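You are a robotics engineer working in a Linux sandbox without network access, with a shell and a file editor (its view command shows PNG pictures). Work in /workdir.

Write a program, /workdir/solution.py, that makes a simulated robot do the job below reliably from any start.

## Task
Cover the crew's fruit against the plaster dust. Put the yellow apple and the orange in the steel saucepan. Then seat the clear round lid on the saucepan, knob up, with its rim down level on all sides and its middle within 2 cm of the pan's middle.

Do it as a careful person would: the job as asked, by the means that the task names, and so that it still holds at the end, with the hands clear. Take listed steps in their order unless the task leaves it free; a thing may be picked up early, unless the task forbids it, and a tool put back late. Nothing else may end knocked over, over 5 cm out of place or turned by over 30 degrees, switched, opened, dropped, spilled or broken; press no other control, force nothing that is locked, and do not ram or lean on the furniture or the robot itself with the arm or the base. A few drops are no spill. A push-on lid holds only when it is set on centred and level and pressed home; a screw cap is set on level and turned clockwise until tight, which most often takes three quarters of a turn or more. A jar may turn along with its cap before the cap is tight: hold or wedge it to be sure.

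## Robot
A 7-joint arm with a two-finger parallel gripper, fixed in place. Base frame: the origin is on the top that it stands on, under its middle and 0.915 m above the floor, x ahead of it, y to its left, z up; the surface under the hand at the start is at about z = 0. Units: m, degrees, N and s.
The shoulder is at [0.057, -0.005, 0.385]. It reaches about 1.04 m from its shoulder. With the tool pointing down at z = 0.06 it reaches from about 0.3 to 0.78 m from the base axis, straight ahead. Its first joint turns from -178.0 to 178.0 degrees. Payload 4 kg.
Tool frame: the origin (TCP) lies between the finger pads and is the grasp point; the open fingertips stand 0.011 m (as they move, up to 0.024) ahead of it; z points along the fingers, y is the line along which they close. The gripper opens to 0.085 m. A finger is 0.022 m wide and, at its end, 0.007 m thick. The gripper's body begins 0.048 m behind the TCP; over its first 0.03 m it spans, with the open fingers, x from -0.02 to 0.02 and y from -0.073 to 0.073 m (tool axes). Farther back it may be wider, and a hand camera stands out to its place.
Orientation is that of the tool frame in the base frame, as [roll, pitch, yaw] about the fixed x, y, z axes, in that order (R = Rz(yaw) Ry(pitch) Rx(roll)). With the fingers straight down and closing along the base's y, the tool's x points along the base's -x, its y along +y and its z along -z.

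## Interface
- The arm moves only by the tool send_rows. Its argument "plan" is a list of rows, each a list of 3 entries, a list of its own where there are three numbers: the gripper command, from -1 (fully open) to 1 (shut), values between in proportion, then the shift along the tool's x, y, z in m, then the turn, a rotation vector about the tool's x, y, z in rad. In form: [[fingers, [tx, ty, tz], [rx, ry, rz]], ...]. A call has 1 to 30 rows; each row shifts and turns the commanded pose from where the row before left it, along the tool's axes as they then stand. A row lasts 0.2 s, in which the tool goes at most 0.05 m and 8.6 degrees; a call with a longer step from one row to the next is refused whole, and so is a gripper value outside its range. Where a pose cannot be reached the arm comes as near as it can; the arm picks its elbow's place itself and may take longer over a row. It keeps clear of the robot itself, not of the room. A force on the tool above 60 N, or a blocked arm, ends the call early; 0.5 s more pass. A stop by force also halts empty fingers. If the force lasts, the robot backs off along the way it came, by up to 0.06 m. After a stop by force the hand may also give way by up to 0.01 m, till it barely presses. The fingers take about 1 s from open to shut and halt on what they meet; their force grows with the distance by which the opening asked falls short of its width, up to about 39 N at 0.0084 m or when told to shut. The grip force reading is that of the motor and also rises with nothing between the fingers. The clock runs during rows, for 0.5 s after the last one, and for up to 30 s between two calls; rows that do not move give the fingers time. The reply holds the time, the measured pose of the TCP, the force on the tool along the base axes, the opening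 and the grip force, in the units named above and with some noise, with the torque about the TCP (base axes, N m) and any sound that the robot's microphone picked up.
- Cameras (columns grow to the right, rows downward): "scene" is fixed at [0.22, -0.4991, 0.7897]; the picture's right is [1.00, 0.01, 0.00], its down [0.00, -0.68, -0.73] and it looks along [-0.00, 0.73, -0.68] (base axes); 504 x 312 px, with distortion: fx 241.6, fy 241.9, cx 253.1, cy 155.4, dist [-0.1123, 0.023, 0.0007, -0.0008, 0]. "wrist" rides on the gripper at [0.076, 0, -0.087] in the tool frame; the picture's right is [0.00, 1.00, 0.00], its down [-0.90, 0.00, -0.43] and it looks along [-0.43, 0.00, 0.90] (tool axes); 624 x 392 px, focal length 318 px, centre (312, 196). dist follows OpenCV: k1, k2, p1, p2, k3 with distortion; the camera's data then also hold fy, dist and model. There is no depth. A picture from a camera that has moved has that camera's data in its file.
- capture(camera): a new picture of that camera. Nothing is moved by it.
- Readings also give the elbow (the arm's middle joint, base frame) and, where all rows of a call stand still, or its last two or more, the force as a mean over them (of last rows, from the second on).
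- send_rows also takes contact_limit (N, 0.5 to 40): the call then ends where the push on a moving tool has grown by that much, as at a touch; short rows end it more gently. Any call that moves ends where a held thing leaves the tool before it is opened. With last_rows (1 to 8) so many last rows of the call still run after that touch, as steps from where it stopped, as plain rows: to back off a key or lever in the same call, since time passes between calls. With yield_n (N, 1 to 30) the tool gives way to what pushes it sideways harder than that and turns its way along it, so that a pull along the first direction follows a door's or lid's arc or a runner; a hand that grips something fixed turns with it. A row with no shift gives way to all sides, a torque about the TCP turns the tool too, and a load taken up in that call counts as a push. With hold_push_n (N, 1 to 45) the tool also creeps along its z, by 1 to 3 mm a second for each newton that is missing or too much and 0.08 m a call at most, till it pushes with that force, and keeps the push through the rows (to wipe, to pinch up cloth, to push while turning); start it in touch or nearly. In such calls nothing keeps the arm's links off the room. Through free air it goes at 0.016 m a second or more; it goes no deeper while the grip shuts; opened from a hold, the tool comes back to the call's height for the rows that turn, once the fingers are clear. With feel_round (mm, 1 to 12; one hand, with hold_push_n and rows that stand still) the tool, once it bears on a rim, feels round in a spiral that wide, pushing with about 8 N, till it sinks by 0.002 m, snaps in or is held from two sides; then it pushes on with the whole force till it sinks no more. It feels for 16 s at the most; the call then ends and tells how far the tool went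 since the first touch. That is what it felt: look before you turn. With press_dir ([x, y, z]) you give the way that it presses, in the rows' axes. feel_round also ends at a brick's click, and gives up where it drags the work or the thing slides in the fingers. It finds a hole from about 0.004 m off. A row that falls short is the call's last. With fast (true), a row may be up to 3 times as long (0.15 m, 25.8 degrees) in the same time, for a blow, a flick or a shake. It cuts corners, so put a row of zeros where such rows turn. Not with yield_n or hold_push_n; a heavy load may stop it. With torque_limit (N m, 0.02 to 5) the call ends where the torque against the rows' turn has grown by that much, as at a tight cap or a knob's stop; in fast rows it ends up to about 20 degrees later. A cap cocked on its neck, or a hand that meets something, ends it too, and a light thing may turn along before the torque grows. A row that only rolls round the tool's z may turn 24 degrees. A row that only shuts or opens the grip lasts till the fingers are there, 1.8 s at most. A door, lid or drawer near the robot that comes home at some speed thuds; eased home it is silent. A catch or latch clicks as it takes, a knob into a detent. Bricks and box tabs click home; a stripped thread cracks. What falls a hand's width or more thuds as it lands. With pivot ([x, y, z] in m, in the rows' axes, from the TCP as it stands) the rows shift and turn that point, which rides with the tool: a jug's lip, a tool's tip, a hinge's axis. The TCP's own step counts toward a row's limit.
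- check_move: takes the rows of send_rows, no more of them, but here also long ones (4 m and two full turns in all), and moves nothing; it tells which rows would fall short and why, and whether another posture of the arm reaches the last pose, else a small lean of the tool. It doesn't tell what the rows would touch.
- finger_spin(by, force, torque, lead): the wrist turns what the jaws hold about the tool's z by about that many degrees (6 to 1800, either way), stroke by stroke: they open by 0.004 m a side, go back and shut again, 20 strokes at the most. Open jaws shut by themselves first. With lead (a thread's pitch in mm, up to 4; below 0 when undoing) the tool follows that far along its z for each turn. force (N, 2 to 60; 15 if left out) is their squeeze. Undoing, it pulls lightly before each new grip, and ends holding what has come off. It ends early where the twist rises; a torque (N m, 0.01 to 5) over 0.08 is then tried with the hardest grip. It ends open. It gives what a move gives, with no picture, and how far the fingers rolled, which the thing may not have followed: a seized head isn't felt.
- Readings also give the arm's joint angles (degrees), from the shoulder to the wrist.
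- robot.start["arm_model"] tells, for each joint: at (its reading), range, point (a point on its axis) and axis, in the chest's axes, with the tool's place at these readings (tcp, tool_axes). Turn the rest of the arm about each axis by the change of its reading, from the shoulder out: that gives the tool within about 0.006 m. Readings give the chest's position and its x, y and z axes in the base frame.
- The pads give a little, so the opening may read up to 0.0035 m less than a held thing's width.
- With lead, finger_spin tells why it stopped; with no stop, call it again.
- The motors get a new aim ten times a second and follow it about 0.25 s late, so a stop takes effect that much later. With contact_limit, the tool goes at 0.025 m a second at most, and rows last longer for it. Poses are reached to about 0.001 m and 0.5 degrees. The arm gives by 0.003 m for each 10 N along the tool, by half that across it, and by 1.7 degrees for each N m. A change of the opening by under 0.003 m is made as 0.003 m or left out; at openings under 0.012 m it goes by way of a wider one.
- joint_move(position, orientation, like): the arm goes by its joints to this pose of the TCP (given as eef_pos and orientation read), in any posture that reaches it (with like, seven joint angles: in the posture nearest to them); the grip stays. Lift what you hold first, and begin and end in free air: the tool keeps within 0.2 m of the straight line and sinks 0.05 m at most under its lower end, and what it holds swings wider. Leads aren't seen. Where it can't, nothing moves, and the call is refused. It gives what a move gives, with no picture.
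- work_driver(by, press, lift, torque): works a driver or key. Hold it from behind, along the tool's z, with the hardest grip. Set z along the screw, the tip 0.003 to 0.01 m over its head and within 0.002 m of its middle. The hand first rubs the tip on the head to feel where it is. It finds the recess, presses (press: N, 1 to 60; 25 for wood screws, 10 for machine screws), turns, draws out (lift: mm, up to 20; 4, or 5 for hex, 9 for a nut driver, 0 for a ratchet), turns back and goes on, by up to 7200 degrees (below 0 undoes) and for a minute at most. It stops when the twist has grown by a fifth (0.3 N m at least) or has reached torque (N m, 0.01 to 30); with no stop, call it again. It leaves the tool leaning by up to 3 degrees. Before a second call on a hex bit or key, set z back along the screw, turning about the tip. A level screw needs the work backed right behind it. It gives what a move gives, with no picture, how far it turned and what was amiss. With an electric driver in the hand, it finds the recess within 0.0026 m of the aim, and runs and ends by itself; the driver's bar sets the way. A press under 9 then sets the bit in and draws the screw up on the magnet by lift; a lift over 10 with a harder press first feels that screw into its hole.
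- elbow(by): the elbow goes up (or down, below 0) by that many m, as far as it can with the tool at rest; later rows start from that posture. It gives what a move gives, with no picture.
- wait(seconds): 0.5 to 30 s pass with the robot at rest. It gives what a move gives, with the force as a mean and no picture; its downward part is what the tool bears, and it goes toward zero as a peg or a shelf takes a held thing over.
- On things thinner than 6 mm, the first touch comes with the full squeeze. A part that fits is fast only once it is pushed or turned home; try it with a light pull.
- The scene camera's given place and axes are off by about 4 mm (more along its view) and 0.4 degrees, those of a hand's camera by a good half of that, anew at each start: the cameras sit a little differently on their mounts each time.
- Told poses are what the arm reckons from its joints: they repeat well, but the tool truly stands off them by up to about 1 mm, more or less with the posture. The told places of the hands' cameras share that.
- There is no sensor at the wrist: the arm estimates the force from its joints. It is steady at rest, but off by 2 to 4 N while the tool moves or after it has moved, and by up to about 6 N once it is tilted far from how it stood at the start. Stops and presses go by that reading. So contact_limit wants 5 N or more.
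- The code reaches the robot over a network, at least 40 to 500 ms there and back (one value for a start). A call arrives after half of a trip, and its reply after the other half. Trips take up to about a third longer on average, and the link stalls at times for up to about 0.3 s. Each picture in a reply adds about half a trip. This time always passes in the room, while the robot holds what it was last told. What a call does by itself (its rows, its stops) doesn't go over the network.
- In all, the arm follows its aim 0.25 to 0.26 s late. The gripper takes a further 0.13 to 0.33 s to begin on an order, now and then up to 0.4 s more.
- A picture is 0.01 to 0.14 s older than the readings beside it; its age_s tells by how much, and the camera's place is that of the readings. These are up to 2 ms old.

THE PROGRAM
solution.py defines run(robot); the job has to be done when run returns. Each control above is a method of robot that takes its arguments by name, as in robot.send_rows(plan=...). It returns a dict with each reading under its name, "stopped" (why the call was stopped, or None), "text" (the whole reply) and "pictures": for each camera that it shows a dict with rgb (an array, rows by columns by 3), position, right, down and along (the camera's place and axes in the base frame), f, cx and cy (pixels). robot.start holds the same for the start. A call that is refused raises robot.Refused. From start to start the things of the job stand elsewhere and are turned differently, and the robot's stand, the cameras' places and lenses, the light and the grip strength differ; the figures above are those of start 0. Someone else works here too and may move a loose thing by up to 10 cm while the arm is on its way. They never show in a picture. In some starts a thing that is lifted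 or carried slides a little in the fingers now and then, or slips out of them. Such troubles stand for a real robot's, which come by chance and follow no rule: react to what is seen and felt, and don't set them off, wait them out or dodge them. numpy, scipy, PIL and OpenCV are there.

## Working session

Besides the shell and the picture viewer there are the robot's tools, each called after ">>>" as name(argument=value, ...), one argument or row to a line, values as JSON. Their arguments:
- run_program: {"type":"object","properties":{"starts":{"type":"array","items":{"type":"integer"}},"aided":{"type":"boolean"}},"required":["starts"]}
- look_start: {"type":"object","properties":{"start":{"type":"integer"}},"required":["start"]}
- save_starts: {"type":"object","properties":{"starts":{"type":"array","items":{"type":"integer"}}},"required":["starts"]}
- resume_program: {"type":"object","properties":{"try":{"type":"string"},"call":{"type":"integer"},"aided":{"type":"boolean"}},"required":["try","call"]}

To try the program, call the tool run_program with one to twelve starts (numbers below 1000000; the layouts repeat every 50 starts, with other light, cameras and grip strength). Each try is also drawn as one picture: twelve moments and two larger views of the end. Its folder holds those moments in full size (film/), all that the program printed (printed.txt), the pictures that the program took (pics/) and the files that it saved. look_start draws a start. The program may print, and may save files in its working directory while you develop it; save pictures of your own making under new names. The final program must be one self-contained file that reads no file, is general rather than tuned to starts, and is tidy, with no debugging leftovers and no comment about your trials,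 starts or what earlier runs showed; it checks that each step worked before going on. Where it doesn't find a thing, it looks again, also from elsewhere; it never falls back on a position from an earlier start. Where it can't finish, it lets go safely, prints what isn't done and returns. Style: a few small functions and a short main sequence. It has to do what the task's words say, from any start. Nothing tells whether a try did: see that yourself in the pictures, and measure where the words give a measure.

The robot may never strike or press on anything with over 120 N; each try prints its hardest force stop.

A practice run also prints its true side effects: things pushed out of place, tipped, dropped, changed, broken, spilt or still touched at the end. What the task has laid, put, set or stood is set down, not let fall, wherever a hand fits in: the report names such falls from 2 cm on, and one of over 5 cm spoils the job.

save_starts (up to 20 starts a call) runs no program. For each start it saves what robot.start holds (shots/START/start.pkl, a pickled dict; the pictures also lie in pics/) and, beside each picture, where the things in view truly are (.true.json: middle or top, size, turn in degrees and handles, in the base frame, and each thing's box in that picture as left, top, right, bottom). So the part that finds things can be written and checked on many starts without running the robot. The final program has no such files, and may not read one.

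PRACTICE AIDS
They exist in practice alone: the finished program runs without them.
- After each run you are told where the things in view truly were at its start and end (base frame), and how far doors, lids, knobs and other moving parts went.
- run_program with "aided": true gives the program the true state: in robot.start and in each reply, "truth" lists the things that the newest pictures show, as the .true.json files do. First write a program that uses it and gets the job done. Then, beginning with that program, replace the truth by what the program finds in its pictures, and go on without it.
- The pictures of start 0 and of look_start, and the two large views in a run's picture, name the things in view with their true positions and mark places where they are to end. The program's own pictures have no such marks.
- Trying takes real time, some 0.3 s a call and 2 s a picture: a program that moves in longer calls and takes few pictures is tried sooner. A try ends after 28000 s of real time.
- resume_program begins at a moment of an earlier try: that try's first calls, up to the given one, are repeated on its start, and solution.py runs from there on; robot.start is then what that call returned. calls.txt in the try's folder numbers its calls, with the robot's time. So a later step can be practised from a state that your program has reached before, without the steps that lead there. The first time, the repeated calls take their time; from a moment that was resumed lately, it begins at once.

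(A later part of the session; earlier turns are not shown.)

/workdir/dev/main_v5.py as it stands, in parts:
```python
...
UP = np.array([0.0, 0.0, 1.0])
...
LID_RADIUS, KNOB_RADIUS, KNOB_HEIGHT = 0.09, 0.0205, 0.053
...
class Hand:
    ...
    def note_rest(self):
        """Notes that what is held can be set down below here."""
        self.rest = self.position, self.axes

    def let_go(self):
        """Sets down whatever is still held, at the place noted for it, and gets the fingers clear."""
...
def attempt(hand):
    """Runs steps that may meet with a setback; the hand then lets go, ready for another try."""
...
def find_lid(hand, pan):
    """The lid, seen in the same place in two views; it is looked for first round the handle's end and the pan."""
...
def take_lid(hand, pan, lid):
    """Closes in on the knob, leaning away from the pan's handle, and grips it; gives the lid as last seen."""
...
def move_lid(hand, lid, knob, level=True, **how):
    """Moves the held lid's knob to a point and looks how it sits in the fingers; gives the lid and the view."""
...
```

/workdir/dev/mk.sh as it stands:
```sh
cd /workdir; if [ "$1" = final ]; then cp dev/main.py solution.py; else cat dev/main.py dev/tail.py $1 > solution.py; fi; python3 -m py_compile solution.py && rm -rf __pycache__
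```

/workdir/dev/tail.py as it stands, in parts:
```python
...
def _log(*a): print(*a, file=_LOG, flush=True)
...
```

>>> run_program(
  starts=[58,59,60,61,62,63,64,65,66,67,68,69],
  aided=true,
)

```text
start 58: the program ran to its end; ended at 203 s after 119 calls; force stops 0; side effects: none; picture: runs/025_start58/film.png
truly, at the start (base frame, m): apple middle [0.852, 0.059, 0.033], turned -55.0 degrees; orange middle [0.898, -0.08, 0.036], turned -32.0 degrees; saucepan lid middle [0.64, 0.02, 0.029], turned 180.0 degrees; cordless driver chuck middle [0.496, -0.23, 0.19], turned to -0.0 degrees (shut 0.0, open 360.0); saucepan middle [0.483, 0.0, 0.049], turned 0.0 degrees; cordless driver trigger middle [0.43, -0.23, 0.142], slid to -0.0 (shut 0.0, open 0.007); cordless driver middle [0.409, -0.23, 0.131], turned -90.0 degrees; nine-volt battery middle [0.515, -0.15, 0.023], turned -90.0 degrees; battery tester button middle [0.6, -0.16, 0.027], slid to -0.0 (shut 0.0, open 0.003); nine-volt battery middle [0.515, -0.205, 0.023], turned -90.0 degrees; battery tester middle [0.6, -0.2, 0.014], turned 180.0 degrees; cordless drill direction switch middle [0.23, -0.188, 0.222], slid to 0.0 (shut 0.0, open 0.012); monoxide alarm test button middle [0.74, -0.182, 0.039], slid to -0.0 (shut 0.0, open 0.003); nine-volt battery middle [0.515, -0.26, 0.023], turned -90.0 degrees; battery pack middle [0.414, -0.23, 0.023], turned -90.0 degrees; monoxide alarm middle [0.74, -0.21, 0.018], turned 180.0 degrees
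truly, at the end (base frame, m): apple middle [0.4, 0.04, 0.038], turned 31.0 degrees; orange middle [0.398, -0.04, 0.041], turned -116.0 degrees; saucepan lid middle [0.4, 0.001, 0.115], turned -175.0 degrees; saucepan middle [0.483, 0.0, 0.049], turned 0.0 degrees; cordless driver direction switch middle [0.388, -0.23, 0.222], slid to 0.0 (shut 0.0, open 0.012); cordless drill direction switch middle [0.23, -0.188, 0.222], slid to 0.0 (shut 0.0, open 0.012); cordless driver middle [0.409, -0.23, 0.131], turned -90.0 degrees; cordless driver chuck middle [0.496, -0.23, 0.19], turned to -0.0 degrees (shut 0.0, open 360.0); cordless driver trigger middle [0.43, -0.23, 0.142], slid to -0.0 (shut 0.0, open 0.007); cordless drill middle [0.23, -0.209, 0.131], turned 180.0 degrees; nine-volt battery middle [0.515, -0.15, 0.023], turned -90.0 degrees; battery pack middle [0.414, -0.23, 0.023], turned -90.0 degrees; nine-volt battery middle [0.515, -0.205, 0.023], turned -90.0 degrees; battery tester button middle [0.6, -0.16, 0.027], slid to -0.0 (shut 0.0, open 0.003); battery pack middle [0.23, -0.214, 0.023], turned 180.0 degrees; nine-volt battery middle [0.515, -0.26, 0.023], turned -90.0 degrees
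truly, parts that move: cordless driver chuck turns from 0 (shut) to 360 (open) degrees: -0 at the start, -0 to -0 on the way, -0 at the end; cordless driver trigger slides from 0 (shut) to 7 (open) mm: -0 at the start, -0 to -0 on the way, -0 at the end; battery tester button slides from 0 (shut) to 3 (open) mm: -0 at the start, -0 to -0 on the way, -0 at the end; cordless drill direction switch slides from 0 (shut) to 12 (open) mm: 0 at the start, 0 to 0 on the way, 0 at the end; monoxide alarm test button slides from 0 (shut) to 3 (open) mm: -0 at the start, -0 to -0 on the way, -0 at the end; cordless driver direction switch slides from 0 (shut) to 12 (open) mm: 0 at the start, 0 to 0 on the way, 0 at the end; smoke alarm test button slides from 0 (shut) to 3 (open) mm: -0 at the start, -0 to -0 on the way, -0 at the end; work light head turns from 0 (shut) to 60 (open) degrees: 0 at the start, 0 to 0 on the way, 0 at the end
Done: the apple and the orange are in the saucepan, and the lid is seated on it.

start 59: the program ran to its end; ended at 184 s after 119 calls; force stops 0; side effects: none; picture: runs/025_start59/film.png
truly, at the start (base frame, m): apple middle [0.809, -0.035, 0.033], turned -171.0 degrees; saucepan top [0.4, 0.0, 0.005], turned 0.0 degrees; orange middle [1.006, -0.015, 0.036], turned -172.0 degrees; saucepan lid middle [0.64, 0.02, 0.029], turned 180.0 degrees; cordless driver chuck middle [0.496, -0.23, 0.19], turned to -0.0 degrees (shut 0.0, open 360.0); cordless driver trigger middle [0.43, -0.23, 0.142], slid to -0.0 (shut 0.0, open 0.007); cordless driver middle [0.409, -0.23, 0.131], turned -90.0 degrees; nine-volt battery middle [0.515, -0.15, 0.023], turned -90.0 degrees; nine-volt battery middle [0.515, -0.205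, 0.023], turned -90.0 degrees; battery tester button middle [0.6, -0.16, 0.027], slid to -0.0 (shut 0.0, open 0.003); nine-volt battery middle [0.515, -0.26, 0.023], turned -90.0 degrees; cordless drill middle [0.23, -0.209, 0.131], turned 180.0 degrees; battery tester middle [0.6, -0.2, 0.014], turned 180.0 degrees; battery pack middle [0.414, -0.23, 0.023], turned -90.0 degrees; saucepan middle [0.483, 0.0, 0.049], turned 0.0 degrees; monoxide alarm test button middle [0.74, -0.182, 0.039], slid to -0.0 (shut 0.0, open 0.003)
truly, at the end (base frame, m): apple middle [0.399, 0.038, 0.038], turned -75.0 degrees; orange middle [0.405, -0.036, 0.042], turned 101.0 degrees; saucepan lid middle [0.399, -0.001, 0.115], turned -174.0 degrees; saucepan middle [0.483, 0.0, 0.049], turned 0.0 degrees; cordless driver direction switch middle [0.388, -0.23, 0.222], slid to 0.0 (shut 0.0, open 0.012); cordless drill direction switch middle [0.23, -0.188, 0.222], slid to 0.0 (shut 0.0, open 0.012); cordless driver middle [0.409, -0.23, 0.131], turned -90.0 degrees; cordless driver chuck middle [0.496, -0.23, 0.19], turned to -0.0 degrees (shut 0.0, open 360.0); cordless driver trigger middle [0.43, -0.23, 0.142], slid to -0.0 (shut 0.0, open 0.007); cordless drill middle [0.23, -0.209, 0.131], turned 180.0 degrees; nine-volt battery middle [0.515, -0.15, 0.023], turned -90.0 degrees; battery pack middle [0.414, -0.23, 0.023], turned -90.0 degrees; nine-volt battery middle [0.515, -0.205, 0.023], turned -90.0 degrees; battery tester button middle [0.6, -0.16, 0.027], slid to -0.0 (shut 0.0, open 0.003); battery pack middle [0.23, -0.214, 0.023], turned 180.0 degrees; nine-volt battery middle [0.515, -0.26, 0.023], turned -90.0 degrees
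truly, parts that move: cordless driver chuck turns from 0 (shut) to 360 (open) degrees: -0 at the start, -0 to -0 on the way, -0 at the end; cordless driver trigger slides from 0 (shut) to 7 (open) mm: -0 at the start, -0 to -0 on the way, -0 at the end; battery tester button slides from 0 (shut) to 3 (open) mm: -0 at the start, -0 to -0 on the way, -0 at the end; monoxide alarm test button slides from 0 (shut) to 3 (open) mm: -0 at the start, -0 to -0 on the way, -0 at the end; cordless driver direction switch slides from 0 (shut) to 12 (open) mm: 0 at the start, 0 to 0 on the way, 0 at the end; smoke alarm test button slides from 0 (shut) to 3 (open) mm: -0 at the start, -0 to -0 on the way, -0 at the end; work light head turns from 0 (shut) to 60 (open) degrees: 0 at the start, 0 to 0 on the way, 0 at the end; cordless drill trigger slides from 0 (shut) to 7 (open) mm: -0 at the start, -0 to -0 on the way, -0 at the end
Done: the apple and the orange are in the saucepan, and the lid is seated on it.

start 60: the program ran to its end; ended at 184 s after 119 calls; force stops 0; side effects: none; picture: runs/025_start60/film.png
truly, at the start (base frame, m): apple middle [0.985, 0.053, 0.033], turned 158.0 degrees; saucepan top [0.4, 0.0, 0.005], turned 0.0 degrees; orange middle [0.84, 0.109, 0.036], turned -8.0 degrees; saucepan lid middle [0.64, 0.02, 0.029], turned 180.0 degrees; cordless driver chuck middle [0.496, -0.23, 0.19], turned to -0.0 degrees (shut 0.0, open 360.0); cordless driver middle [0.409, -0.23, 0.131], turned -90.0 degrees; nine-volt battery middle [0.515, -0.15, 0.023], turned -90.0 degrees; nine-volt battery middle [0.515, -0.205, 0.023], turned -90.0 degrees; battery tester button middle [0.6, -0.16, 0.027], slid to -0.0 (shut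 0.0, open 0.003); nine-volt battery middle [0.515, -0.26, 0.023], turned -90.0 degrees; battery tester middle [0.6, -0.2, 0.014], turned 180.0 degrees; cordless drill middle [0.23, -0.209, 0.131], turned 180.0 degrees; battery pack middle [0.414, -0.23, 0.023], turned -90.0 degrees; saucepan middle [0.483, 0.0, 0.049], turned 0.0 degrees; monoxide alarm test button middle [0.74, -0.182, 0.039], slid to -0.0 (shut 0.0, open 0.003); loose hinge screw middle [0.505, -0.375, 0.036], slid to 0.0002 (shut 0.0, open 0.014)
truly, at the end (base frame, m): apple middle [0.399, -0.03, 0.038], turned 63.0 degrees; orange middle [0.4, 0.042, 0.041], turned 73.0 degrees; saucepan lid middle [0.4, -0.001, 0.115], turned -173.0 degrees; saucepan middle [0.483, 0.0, 0.049], turned 0.0 degrees; cordless driver direction switch middle [0.388, -0.23, 0.222], slid to 0.0 (shut 0.0, open 0.012); cordless drill direction switch middle [0.23, -0.188, 0.222], slid to 0.0 (shut 0.0, open 0.012); cordless driver middle [0.409, -0.23, 0.131], turned -90.0 degrees; cordless driver chuck middle [0.496, -0.23, 0.19], turned to -0.0 degrees (shut 0.0, open 360.0); cordless driver trigger middle [0.43, -0.23, 0.142], slid to -0.0 (shut 0.0, open 0.007); cordless drill middle [0.23, -0.209, 0.131], turned 180.0 degrees; nine-volt battery middle [0.515, -0.15, 0.023], turned -90.0 degrees; battery pack middle [0.414, -0.23, 0.023], turned -90.0 degrees; nine-volt battery middle [0.515, -0.205, 0.023], turned -90.0 degrees; battery tester button middle [0.6, -0.16, 0.027], slid to -0.0 (shut 0.0, open 0.003); battery pack middle [0.23, -0.214, 0.023], turned 180.0 degrees; nine-volt battery middle [0.515, -0.26, 0.023], turned -90.0 degrees
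truly, parts that move: cordless driver chuck turns from 0 (shut) to 360 (open) degrees: -0 at the start, -0 to -0 on the way, -0 at the end; battery tester button slides from 0 (shut) to 3 (open) mm: -0 at the start, -0 to -0 on the way, -0 at the end; monoxide alarm test button slides from 0 (shut) to 3 (open) mm: -0 at the start, -0 to -0 on the way, -0 at the end; loose hinge screw slides from 0 (shut) to 14 (open) mm: 0.2 at the start, 0.2 to 0.2 on the way, 0.2 at the end; cordless driver direction switch slides from 0 (shut) to 12 (open) mm: 0 at the start, 0 to 0 on the way, 0 at the end; cordless driver trigger slides from 0 (shut) to 7 (open) mm: -0 at the start, -0 to -0 on the way, -0 at the end; smoke alarm test button slides from 0 (shut) to 3 (open) mm: -0 at the start, -0 to -0 on the way, -0 at the end; cordless drill trigger slides from 0 (shut) to 7 (open) mm: -0 at the start, -0 to -0 on the way, -0 at the end
Done: the apple and the orange are in the saucepan, and the lid is seated on it.

start 61: the program ran to its end; ended at 183 s after 119 calls; force stops 0; side effects: none; picture: runs/025_start61/film.png
truly, at the start (base frame, m): apple middle [0.994, 0.107, 0.033], turned -113.0 degrees; saucepan top [0.4, 0.0, 0.005], turned 0.0 degrees; orange middle [0.984, -0.039, 0.036], turned 70.0 degrees; saucepan lid middle [0.64, 0.02, 0.029], turned -180.0 degrees; saucepan middle [0.483, 0.0, 0.049], turned 0.0 degrees
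truly, at the end (base frame, m): apple middle [0.399, -0.03, 0.038], turned 149.0 degrees; orange middle [0.4, 0.044, 0.042], turned 165.0 degrees; saucepan lid middle [0.4, -0.001, 0.115], turned -175.0 degrees; saucepan middle [0.483, 0.0, 0.049], turned 0.0 degrees; cordless driver direction switch middle [0.388, -0.23, 0.222], slid to 0.0 (shut 0.0, open 0.012); cordless drill direction switch middle [0.23, -0.188, 0.222], slid to 0.0 (shut 0.0, open 0.012); cordless driver middle [0.409, -0.23, 0.131], turned -90.0 degrees; cordless driver chuck middle [0.497, -0.23, 0.19], turned to -0.0 degrees (shut 0.0, open 360.0); cordless driver trigger middle [0.43, -0.23, 0.142], slid to -0.0 (shut 0.0, open 0.007); cordless drill middle [0.23, -0.209, 0.131], turned -180.0 degrees; nine-volt battery middle [0.515, -0.15, 0.023], turned -90.0 degrees; battery pack middle [0.414, -0.23, 0.023], turned -90.0 degrees; nine-volt battery middle [0.515, -0.205, 0.023], turned -90.0 degrees; cordless drill chuck middle [0.23, -0.298, 0.19], turned to -0.0 degrees (shut 0.0, open 360.0); battery tester button middle [0.6, -0.16, 0.027], slid to -0.0 (shut 0.0, open 0.003); battery pack middle [0.23, -0.214, 0.023], turned -180.0 degrees
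truly, parts that move: cordless driver chuck turns from 0 (shut) to 360 (open) degrees: -0 at the start, -0 to -0 on the way, -0 at the end; cordless driver direction switch slides from 0 (shut) to 12 (open) mm: 0 at the start, 0 to 0 on the way, 0 at the end; cordless drill direction switch slides from 0 (shut) to 12 (open) mm: 0 at the start, 0 to 0 on the way, 0 at the end; cordless driver trigger slides from 0 (shut) to 7 (open) mm: -0 at the start, -0 to -0 on the way, -0 at the end; battery tester button slides from 0 (shut) to 3 (open) mm: -0 at the start, -0 to -0 on the way, -0 at the end; cordless drill chuck turns from 0 (shut) to 360 (open) degrees: -0 at the start, -0 to -0 on the way, -0 at the end; monoxide alarm test button slides from 0 (shut) to 3 (open) mm: -0 at the start, -0 to -0 on the way, -0 at the end; smoke alarm test button slides from 0 (shut) to 3 (open) mm: -0 at the start, -0 to -0 on the way, -0 at the end
Done: the apple and the orange are in the saucepan, and the lid is seated on it.

start 62: the program ran to its end; ended at 239 s after 161 calls; force stops 0; side effects: none; picture: runs/025_start62/film.png
truly, at the start (base frame, m): apple middle [0.559, -0.586, 0.033], turned 19.0 degrees; saucepan top [0.283, -0.283, 0.005], turned -45.0 degrees; orange middle [0.655, -0.686, 0.036], turned -44.0 degrees; saucepan lid middle [0.467, -0.438, 0.029], turned 135.0 degrees; cordless driver direction switch middle [0.112, -0.437, 0.222], slid to 0.0 (shut 0.0, open 0.012); cordless driver chuck middle [0.188, -0.514, 0.19], turned to -0.0 degrees (shut 0.0, open 360.0); cordless driver middle [0.127, -0.452, 0.131], turned -135.0 degrees; cordless drill chuck middle [-0.048, -0.373, 0.19], turned to -0.0 degrees (shut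 0.0, open 360.0); cordless drill middle [0.015, -0.31, 0.131], turned 135.0 degrees; battery pack middle [0.13, -0.455, 0.023], turned -135.0 degrees; nine-volt battery middle [0.219, -0.509, 0.023], turned -135.0 degrees; nine-volt battery middle [0.258, -0.47, 0.023], turned -135.0 degrees; nine-volt battery middle [0.18, -0.548, 0.023], turned -135.0 degrees; saucepan middle [0.342, -0.342, 0.049], turned -45.0 degrees; battery tester button middle [0.311, -0.537, 0.027], slid to -0.0 (shut 0.0, open 0.003); loose hinge screw middle [0.092, -0.622, 0.036], slid to 0.0002 (shut 0.0, open 0.014)
truly, at the end (base frame, m): apple middle [0.313, -0.259, 0.038], turned 107.0 degrees; saucepan top [0.283, -0.283, 0.005], turned -45.0 degrees; orange middle [0.253, -0.3, 0.042], turned -135.0 degrees; saucepan lid middle [0.282, -0.284, 0.116], turned 144.0 degrees; saucepan middle [0.342, -0.342, 0.049], turned -45.0 degrees; cordless driver direction switch middle [0.112, -0.437, 0.222], slid to 0.0 (shut 0.0, open 0.012); cordless drill direction switch middle [0.03, -0.296, 0.222], slid to 0.0 (shut 0.0, open 0.012); cordless driver chuck middle [0.188, -0.514, 0.19], turned to -0.0 degrees (shut 0.0, open 360.0); cordless driver middle [0.127, -0.452, 0.131], turned -135.0 degrees; cordless driver trigger middle [0.141, -0.467, 0.142], slid to -0.0 (shut 0.0, open 0.007); cordless drill middle [0.015, -0.31, 0.131], turned 135.0 degrees; nine-volt battery middle [0.258, -0.47, 0.023], turned -135.0 degrees; cordless drill trigger middle [0.0, -0.325, 0.142], slid to -0.0 (shut 0.0, open 0.007); nine-volt battery middle [0.219, -0.509, 0.023], turned -135.0 degrees; battery pack middle [0.13, -0.455, 0.023], turned -135.0 degrees; battery tester button middle [0.311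, -0.537, 0.027], slid to -0.0 (shut 0.0, open 0.003)
truly, parts that move: cordless driver direction switch slides from 0 (shut) to 12 (open) mm: 0 at the start, 0 to 0 on the way, 0 at the end; cordless driver chuck turns from 0 (shut) to 360 (open) degrees: -0 at the start, -0 to -0 on the way, -0 at the end; cordless drill chuck turns from 0 (shut) to 360 (open) degrees: -0 at the start, -0 to -0 on the way, -0 at the end; battery tester button slides from 0 (shut) to 3 (open) mm: -0 at the start, -0 to -0 on the way, -0 at the end; loose hinge screw slides from 0 (shut) to 14 (open) mm: 0.2 at the start, 0.2 to 0.2 on the way, 0.2 at the end; monoxide alarm test button slides from 0 (shut) to 3 (open) mm: -0 at the start, -0 to -0 on the way, -0 at the end; smoke alarm test button slides from 0 (shut) to 3 (open) mm: -0 at the start, -0 to -0 on the way, -0 at the end; work light head turns from 0 (shut) to 60 (open) degrees: 0 at the start, 0 to 0 on the way, 0 at the end
Setback: the knob slid in the fingers.
Done: the apple and the orange are in the saucepan, and the lid is seated on it.

start 63: the program ran to its end; ended at 231 s after 143 calls; force stops 0; side effects: none; picture: runs/025_start63/film.png
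truly, at the start (base frame, m): apple middle [0.845, 0.114, 0.033], turned -165.0 degrees; saucepan top [0.4, 0.0, 0.005], turned 0.0 degrees; orange middle [0.993, -0.035, 0.036], turned -125.0 degrees; saucepan lid middle [0.64, 0.02, 0.029], turned -180.0 degrees; cordless driver direction switch middle [0.388, -0.23, 0.222], slid to 0.0 (shut 0.0, open 0.012); cordless driver chuck middle [0.497, -0.23, 0.19], turned to -0.0 degrees (shut 0.0, open 360.0); cordless drill direction switch middle [0.23, -0.188, 0.222], slid to 0.0 (shut 0.0, open 0.012); cordless driver middle [0.409, -0.23, 0.131], turned -90.0 degrees; cordless drill chuck middle [0.23, -0.298, 0.19], turned to -0.0 degrees (shut 0.0, open 360.0); cordless drill middle [0.23, -0.209, 0.131], turned -180.0 degrees; battery pack middle [0.414, -0.23, 0.023], turned -90.0 degrees; nine-volt battery middle [0.515, -0.15, 0.023], turned -90.0 degrees; nine-volt battery middle [0.515, -0.205, 0.023], turned -90.0 degrees; saucepan middle [0.483, 0.0, 0.049], turned 0.0 degrees; nine-volt battery middle [0.515, -0.26, 0.023], turned -90.0 degrees; battery tester button middle [0.6, -0.16, 0.027], slid to -0.0 (shut 0.0, open 0.003)
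truly, at the end (base frame, m): apple middle [0.399, 0.036, 0.038], turned -78.0 degrees; orange middle [0.402, -0.044, 0.043], turned 151.0 degrees; saucepan lid middle [0.401, -0.002, 0.116], turned 180.0 degrees; saucepan middle [0.483, 0.0, 0.049], turned 0.0 degrees; cordless driver direction switch middle [0.388, -0.23, 0.222], slid to 0.0 (shut 0.0, open 0.012); cordless drill direction switch middle [0.23, -0.188, 0.222], slid to 0.0 (shut 0.0, open 0.012); cordless driver middle [0.409, -0.23, 0.131], turned -90.0 degrees; cordless driver chuck middle [0.497, -0.23, 0.19], turned to -0.0 degrees (shut 0.0, open 360.0); cordless driver trigger middle [0.43, -0.23, 0.142], slid to -0.0 (shut 0.0, open 0.007); cordless drill middle [0.23, -0.209, 0.131], turned -180.0 degrees; nine-volt battery middle [0.515, -0.15, 0.023], turned -90.0 degrees; battery pack middle [0.414, -0.23, 0.023], turned -90.0 degrees; nine-volt battery middle [0.515, -0.205, 0.023], turned -90.0 degrees; cordless drill chuck middle [0.23, -0.298, 0.19], turned to -0.0 degrees (shut 0.0, open 360.0); battery tester button middle [0.6, -0.16, 0.027], slid to -0.0 (shut 0.0, open 0.003); battery pack middle [0.23, -0.214, 0.023], turned -180.0 degrees
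truly, parts that move: cordless driver direction switch slides from 0 (shut) to 12 (open) mm: 0 at the start, 0 to 0 on the way, 0 at the end; cordless driver chuck turns from 0 (shut) to 360 (open) degrees: -0 at the start, -0 to -0 on the way, -0 at the end; cordless drill direction switch slides from 0 (shut) to 12 (open) mm: 0 at the start, 0 to 0 on the way, 0 at the end; cordless drill chuck turns from 0 (shut) to 360 (open) degrees: -0 at the start, -0 to -0 on the way, -0 at the end; battery tester button slides from 0 (shut) to 3 (open) mm: -0 at the start, -0 to -0 on the way, -0 at the end; cordless driver trigger slides from 0 (shut) to 7 (open) mm: -0 at the start, -0 to -0 on the way, -0 at the end; monoxide alarm test button slides from 0 (shut) to 3 (open) mm: -0 at the start, -0 to -0 on the way, -0 at the end; smoke alarm test button slides from 0 (shut) to 3 (open) mm: -0 at the start, -0 to -0 on the way, -0 at the end
Setback: the lid is not where it was.
Done: the apple and the orange are in the saucepan, and the lid is seated on it.

start 64: the program ran to its end; ended at 192 s after 119 calls; force stops 0; side effects: none; picture: runs/025_start64/film.png
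truly, at the start (base frame, m): apple middle [0.977, -0.054, 0.033], turned -89.0 degrees; saucepan top [0.4, 0.0, 0.005], turned 0.0 degrees; orange middle [0.936, 0.051, 0.036], turned -35.0 degrees; saucepan lid middle [0.64, 0.02, 0.029], turned 180.0 degrees; saucepan middle [0.483, 0.0, 0.049], turned 0.0 degrees
truly, at the end (base frame, m): apple middle [0.4, -0.037, 0.038], turned 177.0 degrees; orange middle [0.401, 0.038, 0.041], turned 52.0 degrees; saucepan lid middle [0.4, 0.0, 0.115], turned -175.0 degrees; saucepan middle [0.483, 0.0, 0.049], turned 0.0 degrees; cordless driver direction switch middle [0.388, -0.23, 0.222], slid to 0.0 (shut 0.0, open 0.012); cordless drill direction switch middle [0.23, -0.188, 0.222], slid to 0.0 (shut 0.0, open 0.012); cordless driver middle [0.409, -0.23, 0.131], turned -90.0 degrees; cordless driver chuck middle [0.496, -0.23, 0.19], turned to -0.0 degrees (shut 0.0, open 360.0); cordless driver trigger middle [0.43, -0.23, 0.142], slid to -0.0 (shut 0.0, open 0.007); cordless drill middle [0.23, -0.209, 0.131], turned 180.0 degrees; nine-volt battery middle [0.515, -0.15, 0.023], turned -90.0 degrees; battery pack middle [0.414, -0.23, 0.023], turned -90.0 degrees; nine-volt battery middle [0.515, -0.205, 0.023], turned -90.0 degrees; battery tester button middle [0.6, -0.16, 0.027], slid to -0.0 (shut 0.0, open 0.003); battery pack middle [0.23, -0.214, 0.023], turned 180.0 degrees; nine-volt battery middle [0.515, -0.26, 0.023], turned -90.0 degrees
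truly, parts that move: cordless driver chuck turns from 0 (shut) to 360 (open) degrees: -0 at the start, -0 to -0 on the way, -0 at the end; cordless driver direction switch slides from 0 (shut) to 12 (open) mm: 0 at the start, 0 to 0 on the way, 0 at the end; battery tester button slides from 0 (shut) to 3 (open) mm: -0 at the start, -0 to -0 on the way, -0 at the end; cordless driver trigger slides from 0 (shut) to 7 (open) mm: -0 at the start, -0 to -0 on the way, -0 at the end; monoxide alarm test button slides from 0 (shut) to 3 (open) mm: -0 at the start, -0 to -0 on the way, -0 at the end; smoke alarm test button slides from 0 (shut) to 3 (open) mm: -0 at the start, -0 to -0 on the way, -0 at the end; work light head turns from 0 (shut) to 60 (open) degrees: 0 at the start, 0 to 0 on the way, 0 at the end; loose hinge screw slides from 0 (shut) to 14 (open) mm: 0.2 at the start, 0.2 to 0.2 on the way, 0.2 at the end
Done: the apple and the orange are in the saucepan, and the lid is seated on it.

start 65: the program ran to its end; ended at 238 s after 146 calls; force stops 0; side effects: none; picture: runs/025_start65/film.png
truly, at the start (base frame, m): apple middle [0.93, 0.014, 0.033], turned 62.0 degrees; saucepan top [0.4, 0.0, 0.005], turned 0.0 degrees; orange middle [0.82, -0.05, 0.036], turned 180.0 degrees; saucepan lid middle [0.64, 0.02, 0.029], turned 180.0 degrees
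truly, at the end (base frame, m): apple middle [0.399, -0.037, 0.038], turned -30.0 degrees; orange middle [0.4, 0.042, 0.041], turned -86.0 degrees; saucepan lid middle [0.4, 0.002, 0.116], turned -168.0 degrees; saucepan middle [0.483, 0.0, 0.049], turned 0.0 degrees; cordless driver direction switch middle [0.388, -0.23, 0.222], slid to 0.0 (shut 0.0, open 0.012); cordless drill direction switch middle [0.23, -0.188, 0.222], slid to 0.0 (shut 0.0, open 0.012); cordless driver middle [0.409, -0.23, 0.131], turned -90.0 degrees; cordless driver chuck middle [0.496, -0.23, 0.19], turned to -0.0 degrees (shut 0.0, open 360.0); cordless driver trigger middle [0.43, -0.23, 0.142], slid to -0.0 (shut 0.0, open 0.007); cordless drill middle [0.23, -0.209, 0.131], turned 180.0 degrees; nine-volt battery middle [0.515, -0.15, 0.023], turned -90.0 degrees; battery pack middle [0.414, -0.23, 0.023], turned -90.0 degrees; nine-volt battery middle [0.515, -0.205, 0.023], turned -90.0 degrees; cordless drill chuck middle [0.23, -0.298, 0.19], turned to -0.0 degrees (shut 0.0, open 360.0); battery tester button middle [0.6, -0.16, 0.027], slid to -0.0 (shut 0.0, open 0.003); battery pack middle [0.23, -0.214, 0.023], turned 180.0 degrees
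truly, parts that move: cordless driver chuck turns from 0 (shut) to 360 (open) degrees: -0 at the start, -0 to -0 on the way, -0 at the end; cordless driver direction switch slides from 0 (shut) to 12 (open) mm: 0 at the start, 0 to 0 on the way, 0 at the end; cordless drill direction switch slides from 0 (shut) to 12 (open) mm: 0 at the start, 0 to 0 on the way, 0 at the end; battery tester button slides from 0 (shut) to 3 (open) mm: -0 at the start, -0 to -0 on the way, -0 at the end; cordless driver trigger slides from 0 (shut) to 7 (open) mm: -0 at the start, -0 to -0 on the way, -0 at the end; cordless drill chuck turns from 0 (shut) to 360 (open) degrees: -0 at the start, -0 to -0 on the way, -0 at the end; monoxide alarm test button slides from 0 (shut) to 3 (open) mm: -0 at the start, -0 to -0 on the way, -0 at the end; smoke alarm test button slides from 0 (shut) to 3 (open) mm: -0 at the start, -0 to -0 on the way, -0 at the end
Setback: the lid is not where it was.
Done: the apple and the orange are in the saucepan, and the lid is seated on it.

start 66: the program ran to its end; ended at 185 s after 119 calls; force stops 0; side effects: none; picture: runs/025_start66/film.png
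truly, at the start (base frame, m): apple middle [0.848, 0.067, 0.033], turned -4.0 degrees; saucepan top [0.4, 0.0, 0.005], turned 0.0 degrees; orange middle [0.987, -0.033, 0.036], turned -87.0 degrees; saucepan lid middle [0.64, 0.02, 0.029], turned -180.0 degrees; saucepan middle [0.483, 0.0, 0.049], turned 0.0 degrees
truly, at the end (base frame, m): apple middle [0.4, 0.039, 0.038], turned 80.0 degrees; orange middle [0.39, -0.036, 0.042], turned -179.0 degrees; saucepan lid middle [0.401, 0.0, 0.115], turned -175.0 degrees; saucepan middle [0.483, 0.0, 0.049], turned 0.0 degrees; cordless driver direction switch middle [0.388, -0.23, 0.222], slid to 0.0 (shut 0.0, open 0.012); cordless drill direction switch middle [0.23, -0.188, 0.222], slid to 0.0 (shut 0.0, open 0.012); cordless driver middle [0.409, -0.23, 0.131], turned -90.0 degrees; cordless driver chuck middle [0.497, -0.23, 0.19], turned to -0.0 degrees (shut 0.0, open 360.0); cordless driver trigger middle [0.43, -0.23, 0.142], slid to -0.0 (shut 0.0, open 0.007); cordless drill middle [0.23, -0.209, 0.131], turned -180.0 degrees; nine-volt battery middle [0.515, -0.15, 0.023], turned -90.0 degrees; battery pack middle [0.414, -0.23, 0.023], turned -90.0 degrees; nine-volt battery middle [0.515, -0.205, 0.023], turned -90.0 degrees; battery tester button middle [0.6, -0.16, 0.027], slid to -0.0 (shut 0.0, open 0.003); battery pack middle [0.23, -0.214, 0.023], turned -180.0 degrees; nine-volt battery middle [0.515, -0.26, 0.023], turned -90.0 degrees
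truly, parts that move: cordless driver chuck turns from 0 (shut) to 360 (open) degrees: -0 at the start, -0 to -0 on the way, -0 at the end; cordless driver direction switch slides from 0 (shut) to 12 (open) mm: 0 at the start, 0 to 0 on the way, 0 at the end; cordless drill direction switch slides from 0 (shut) to 12 (open) mm: 0 at the start, 0 to 0 on the way, 0 at the end; battery tester button slides from 0 (shut) to 3 (open) mm: -0 at the start, -0 to -0 on the way, -0 at the end; cordless driver trigger slides from 0 (shut) to 7 (open) mm: -0 at the start, -0 to -0 on the way, -0 at the end; monoxide alarm test button slides from 0 (shut) to 3 (open) mm: -0 at the start, -0 to -0 on the way, -0 at the end; smoke alarm test button slides from 0 (shut) to 3 (open) mm: -0 at the start, -0 to -0 on the way, -0 at the end; work light head turns from 0 (shut) to 60 (open) degrees: 0 at the start, 0 to 0 on the way, 0 at the end
Done: the apple and the orange are in the saucepan, and the lid is seated on it.

start 67: the program ran to its end; ended at 184 s after 119 calls; force stops 0; side effects: none; picture: runs/025_start67/film.png
truly, at the start (base frame, m): apple middle [0.924, 0.093, 0.033], turned -9.0 degrees; saucepan top [0.4, 0.0, 0.005], turned 0.0 degrees; orange middle [0.913, -0.047, 0.036], turned -54.0 degrees; saucepan lid middle [0.64, 0.02, 0.029], turned 180.0 degrees; saucepan middle [0.483, 0.0, 0.049], turned 0.0 degrees
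truly, at the end (base frame, m): apple middle [0.399, -0.038, 0.038], turned -106.0 degrees; orange middle [0.399, 0.039, 0.041], turned 40.0 degrees; saucepan lid middle [0.4, 0.0, 0.115], turned -175.0 degrees; saucepan middle [0.483, 0.0, 0.049], turned 0.0 degrees; cordless driver direction switch middle [0.388, -0.23, 0.222], slid to 0.0 (shut 0.0, open 0.012); cordless drill direction switch middle [0.23, -0.188, 0.222], slid to 0.0 (shut 0.0, open 0.012); cordless driver middle [0.409, -0.23, 0.131], turned -90.0 degrees; cordless driver chuck middle [0.496, -0.23, 0.19], turned to -0.0 degrees (shut 0.0, open 360.0); cordless driver trigger middle [0.43, -0.23, 0.142], slid to -0.0 (shut 0.0, open 0.007); cordless drill middle [0.23, -0.209, 0.131], turned 180.0 degrees; nine-volt battery middle [0.515, -0.15, 0.023], turned -90.0 degrees; battery pack middle [0.414, -0.23, 0.023], turned -90.0 degrees; nine-volt battery middle [0.515, -0.205, 0.023], turned -90.0 degrees; battery tester button middle [0.6, -0.16, 0.027], slid to -0.0 (shut 0.0, open 0.003); battery pack middle [0.23, -0.214, 0.023], turned 180.0 degrees; nine-volt battery middle [0.515, -0.26, 0.023], turned -90.0 degrees
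truly, parts that move: cordless driver chuck turns from 0 (shut) to 360 (open) degrees: -0 at the start, -0 to -0 on the way, -0 at the end; cordless driver direction switch slides from 0 (shut) to 12 (open) mm: 0 at the start, 0 to 0 on the way, 0 at the end; battery tester button slides from 0 (shut) to 3 (open) mm: -0 at the start, -0 to -0 on the way, -0 at the end; cordless driver trigger slides from 0 (shut) to 7 (open) mm: -0 at the start, -0 to -0 on the way, -0 at the end; monoxide alarm test button slides from 0 (shut) to 3 (open) mm: -0 at the start, -0 to -0 on the way, -0 at the end; smoke alarm test button slides from 0 (shut) to 3 (open) mm: -0 at the start, -0 to -0 on the way, -0 at the end; work light head turns from 0 (shut) to 60 (open) degrees: 0 at the start, 0 to 0 on the way, 0 at the end; loose hinge screw slides from 0 (shut) to 14 (open) mm: 0.2 at the start, 0.2 to 0.2 on the way, 0.2 at the end
Done: the apple and the orange are in the saucepan, and the lid is seated on it.

start 68: the program ran to its end; ended at 197 s after 119 calls; force stops 0; side effects: none; picture: runs/025_start68/film.png
truly, at the start (base frame, m): apple middle [0.866, -0.037, 0.033], turned -158.0 degrees; saucepan top [0.4, 0.0, 0.005], turned 0.0 degrees; orange middle [0.983, -0.038, 0.036], turned -36.0 degrees; saucepan lid middle [0.64, 0.02, 0.029], turned 180.0 degrees; cordless driver direction switch middle [0.388, -0.23, 0.222], slid to 0.0 (shut 0.0, open 0.012); cordless driver chuck middle [0.496, -0.23, 0.19], turned to -0.0 degrees (shut 0.0, open 360.0); cordless driver middle [0.409, -0.23, 0.131], turned -90.0 degrees; cordless driver trigger middle [0.43, -0.23, 0.142], slid to -0.0 (shut 0.0, open 0.007); cordless drill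 direction switch middle [0.23, -0.188, 0.222], slid to 0.0 (shut 0.0, open 0.012); cordless drill middle [0.23, -0.209, 0.131], turned 180.0 degrees; saucepan middle [0.483, 0.0, 0.049], turned 0.0 degrees; cordless drill chuck middle [0.23, -0.298, 0.19], turned to -0.0 degrees (shut 0.0, open 360.0); nine-volt battery middle [0.515, -0.15, 0.023], turned -90.0 degrees; nine-volt battery middle [0.515, -0.205, 0.023], turned -90.0 degrees; battery tester button middle [0.6, -0.16, 0.027], slid to -0.0 (shut 0.0, open 0.003); battery pack middle [0.414, -0.23, 0.023], turned -90.0 degrees
truly, at the end (base frame, m): apple middle [0.4, 0.037, 0.038], turned -64.0 degrees; orange middle [0.4, -0.035, 0.042], turned -125.0 degrees; saucepan lid middle [0.401, 0.0, 0.115], turned -175.0 degrees; saucepan middle [0.483, 0.0, 0.049], turned 0.0 degrees; cordless driver direction switch middle [0.388, -0.23, 0.222], slid to 0.0 (shut 0.0, open 0.012); cordless drill direction switch middle [0.23, -0.188, 0.222], slid to 0.0 (shut 0.0, open 0.012); cordless driver middle [0.409, -0.23, 0.131], turned -90.0 degrees; cordless driver chuck middle [0.496, -0.23, 0.19], turned to -0.0 degrees (shut 0.0, open 360.0); cordless driver trigger middle [0.43, -0.23, 0.142], slid to -0.0 (shut 0.0, open 0.007); cordless drill middle [0.23, -0.209, 0.131], turned 180.0 degrees; nine-volt battery middle [0.515, -0.15, 0.023], turned -90.0 degrees; battery pack middle [0.414, -0.23, 0.023], turned -90.0 degrees; nine-volt battery middle [0.515, -0.205, 0.023], turned -90.0 degrees; cordless drill chuck middle [0.23, -0.298, 0.19], turned to -0.0 degrees (shut 0.0, open 360.0); battery tester button middle [0.6, -0.16, 0.027], slid to -0.0 (shut 0.0, open 0.003); battery pack middle [0.23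, -0.214, 0.023], turned 180.0 degrees
truly, parts that move: cordless driver direction switch slides from 0 (shut) to 12 (open) mm: 0 at the start, 0 to 0 on the way, 0 at the end; cordless driver chuck turns from 0 (shut) to 360 (open) degrees: -0 at the start, -0 to -0 on the way, -0 at the end; cordless driver trigger slides from 0 (shut) to 7 (open) mm: -0 at the start, -0 to -0 on the way, -0 at the end; cordless drill direction switch slides from 0 (shut) to 12 (open) mm: 0 at the start, 0 to 0 on the way, 0 at the end; cordless drill chuck turns from 0 (shut) to 360 (open) degrees: -0 at the start, -0 to -0 on the way, -0 at the end; battery tester button slides from 0 (shut) to 3 (open) mm: -0 at the start, -0 to -0 on the way, -0 at the end; monoxide alarm test button slides from 0 (shut) to 3 (open) mm: -0 at the start, -0 to -0 on the way, -0 at the end; smoke alarm test button slides from 0 (shut) to 3 (open) mm: -0 at the start, -0 to -0 on the way, -0 at the end
Done: the apple and the orange are in the saucepan, and the lid is seated on it.

start 69: the program ran to its end; ended at 278 s after 179 calls; force stops 0; side effects: none; picture: runs/025_start69/film.png
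truly, at the start (base frame, m): apple middle [0.922, 0.073, 0.033], turned 17.0 degrees; saucepan top [0.4, 0.0, 0.005], turned 0.0 degrees; orange middle [0.881, -0.067, 0.036], turned -56.0 degrees; saucepan lid middle [0.64, 0.02, 0.029], turned -180.0 degrees; cordless driver chuck middle [0.497, -0.23, 0.19], turned to -0.0 degrees (shut 0.0, open 360.0); cordless driver middle [0.409, -0.23, 0.131], turned -90.0 degrees; cordless driver trigger middle [0.43, -0.23, 0.142], slid to -0.0 (shut 0.0, open 0.007); cordless drill middle [0.23, -0.209, 0.131], turned -180.0 degrees; nine-volt battery middle [0.515, -0.205, 0.023], turned -90.0 degrees; nine-volt battery middle [0.515, -0.26, 0.023], turned -90.0 degrees; nine-volt battery middle [0.515, -0.15, 0.023], turned -90.0 degrees; battery pack middle [0.414, -0.23, 0.023], turned -90.0 degrees; battery tester button middle [0.6, -0.16, 0.027], slid to -0.0 (shut 0.0, open 0.003); loose hinge screw middle [0.505, -0.375, 0.036], slid to 0.0002 (shut 0.0, open 0.014); battery tester middle [0.6, -0.2, 0.014], turned -180.0 degrees; saucepan middle [0.483, 0.0, 0.049], turned 0.0 degrees
truly, at the end (base frame, m): apple middle [0.4, -0.037, 0.038], turned -78.0 degrees; orange middle [0.4, 0.04, 0.041], turned 38.0 degrees; saucepan lid middle [0.4, 0.0, 0.115], turned -173.0 degrees; saucepan middle [0.483, 0.0, 0.049], turned 0.0 degrees; cordless drill direction switch middle [0.23, -0.188, 0.222], slid to 0.0 (shut 0.0, open 0.012); cordless driver direction switch middle [0.388, -0.23, 0.222], slid to 0.0 (shut 0.0, open 0.012); cordless driver middle [0.409, -0.23, 0.131], turned -90.0 degrees; cordless driver chuck middle [0.497, -0.23, 0.19], turned to -0.0 degrees (shut 0.0, open 360.0); cordless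 driver trigger middle [0.43, -0.23, 0.142], slid to -0.0 (shut 0.0, open 0.007); cordless drill middle [0.23, -0.209, 0.131], turned -180.0 degrees; nine-volt battery middle [0.515, -0.15, 0.023], turned -90.0 degrees; battery pack middle [0.414, -0.23, 0.023], turned -90.0 degrees; nine-volt battery middle [0.515, -0.205, 0.023], turned -90.0 degrees; battery pack middle [0.23, -0.214, 0.023], turned -180.0 degrees; battery tester button middle [0.6, -0.16, 0.027], slid to -0.0 (shut 0.0, open 0.003); nine-volt battery middle [0.515, -0.26, 0.023], turned -90.0 degrees
truly, parts that move: cordless driver chuck turns from 0 (shut) to 360 (open) degrees: -0 at the start, -0 to -0 on the way, -0 at the end; cordless driver trigger slides from 0 (shut) to 7 (open) mm: -0 at the start, -0 to -0 on the way, -0 at the end; battery tester button slides from 0 (shut) to 3 (open) mm: -0 at the start, -0 to -0 on the way, -0 at the end; loose hinge screw slides from 0 (shut) to 14 (open) mm: 0.2 at the start, 0.2 to 0.2 on the way, 0.2 at the end; cordless driver direction switch slides from 0 (shut) to 12 (open) mm: 0 at the start, 0 to 0 on the way, 0 at the end; monoxide alarm test button slides from 0 (shut) to 3 (open) mm: -0 at the start, -0 to -0 on the way, -0 at the end; smoke alarm test button slides from 0 (shut) to 3 (open) mm: -0 at the start, -0 to -0 on the way, -0 at the end; work light head turns from 0 (shut) to 60 (open) degrees: 0 at the start, 0 to 0 on the way, 0 at the end
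Setback: the lid is not where it was.
Setback: the knob slid in the fingers.
Done: the apple and the orange are in the saucepan, and the lid is seated on it.
```

```bash
cd /workdir
cat > dev/x_move.py <<'E'
import os as _os, re as _re
_MV = {0: (0.20, -0.045), 1: (0.18, -0.02), 2: (0.25, -0.06), 3: (0.18, -0.006), 4: (0.185, -0.04), 5: (0.22, -0.005), 6: (0.28, -0.06), 7: (0.18, 0.003)}
_cover = cover_pan; _ch = choose
def cover_pan(hand, pan):
    global choose
    k = int(_re.findall(r'start(\d+)', _os.getcwd())[-1]) % 10
    a, b = _MV[k]; side = np.cross(UP, pan.along)
    def at(a, b, z=0.004): return pan.centre + a * pan.along + b * side + (KNOB_HEIGHT + z) * UP
    def shift(points, minus, least):
        global choose
        for _ in range(4):
            with attempt(hand):
                choose = lambda poses, *r: _ch([p for p in poses if (p[1][:, 0] @ side < 0) == minus and p[1][2, 0] < -np.sin(np.radians(least - 2))], *r)
                lid = take_lid(hand, pan, find_lid(hand, pan)); hand.note_rest()
                for p in [lid.knob + 0.003 * UP] + points:
                    lid, _ = move_lid(hand, lid, p, level=False, step=0.02); hand.note_rest()
                hand.let_go(); return
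    if b < 0:
        shift([at(0.24, 0.03), at(0.35, 0.03), at(0.35, -0.04)], False, 28); shift([at(a, min(b, -0.04)), at(a, b)], True, 28 if b < -0.015 else 46)
    else:
        shift([at(a, max(b, 0.03)), at(a, b)], False, 46)
    choose = _ch; _log('INJECT done', a, b)
    return _cover(hand, pan)
E
bash dev/mk.sh dev/x_move.py; cat dev/mv.py
```

```text
import sys,re,glob,pickle,numpy as np
from scipy.spatial.transform import Rotation
for d in sys.argv[1:]:
    caps=sorted(glob.glob(d+'/cap*.pkl'),key=lambda f:int(re.findall(r'cap(\d+)',f)[0])); prev={}; last=None
    for f in caps:
        x=pickle.load(open(f,'rb')); r=x['r']; R=Rotation.from_euler('xyz',r['orientation'],degrees=True).as_matrix()
        me='%s yaw %.0f tilt %.0f o%.3f'%(np.round(r['eef_pos'],3),np.degrees(np.arctan2(R[1,0],R[0,0])),np.degrees(np.arcsin(R[2,0])),r['opening'])
        for t in x['truth']:
            n=t['name']
            if n not in('saucepan','cordless driver','cordless drill','battery tester','monoxide alarm'): continue
            k=n+('t' if 'top' in t else ''); p=np.array(t.get('top',t.get('centre')))
            if k in prev and np.linalg.norm(p-prev[k][0])>.0015 and (k!='saucepan' or 'saucepant' not in prev): print(d[5:],f[-9:-4],k,prev[k][0],'>',p,'| since',prev[k][1],'| prev',last,'| now',me)
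            prev[k]=(p,f[-9:-4])
        last=me
```

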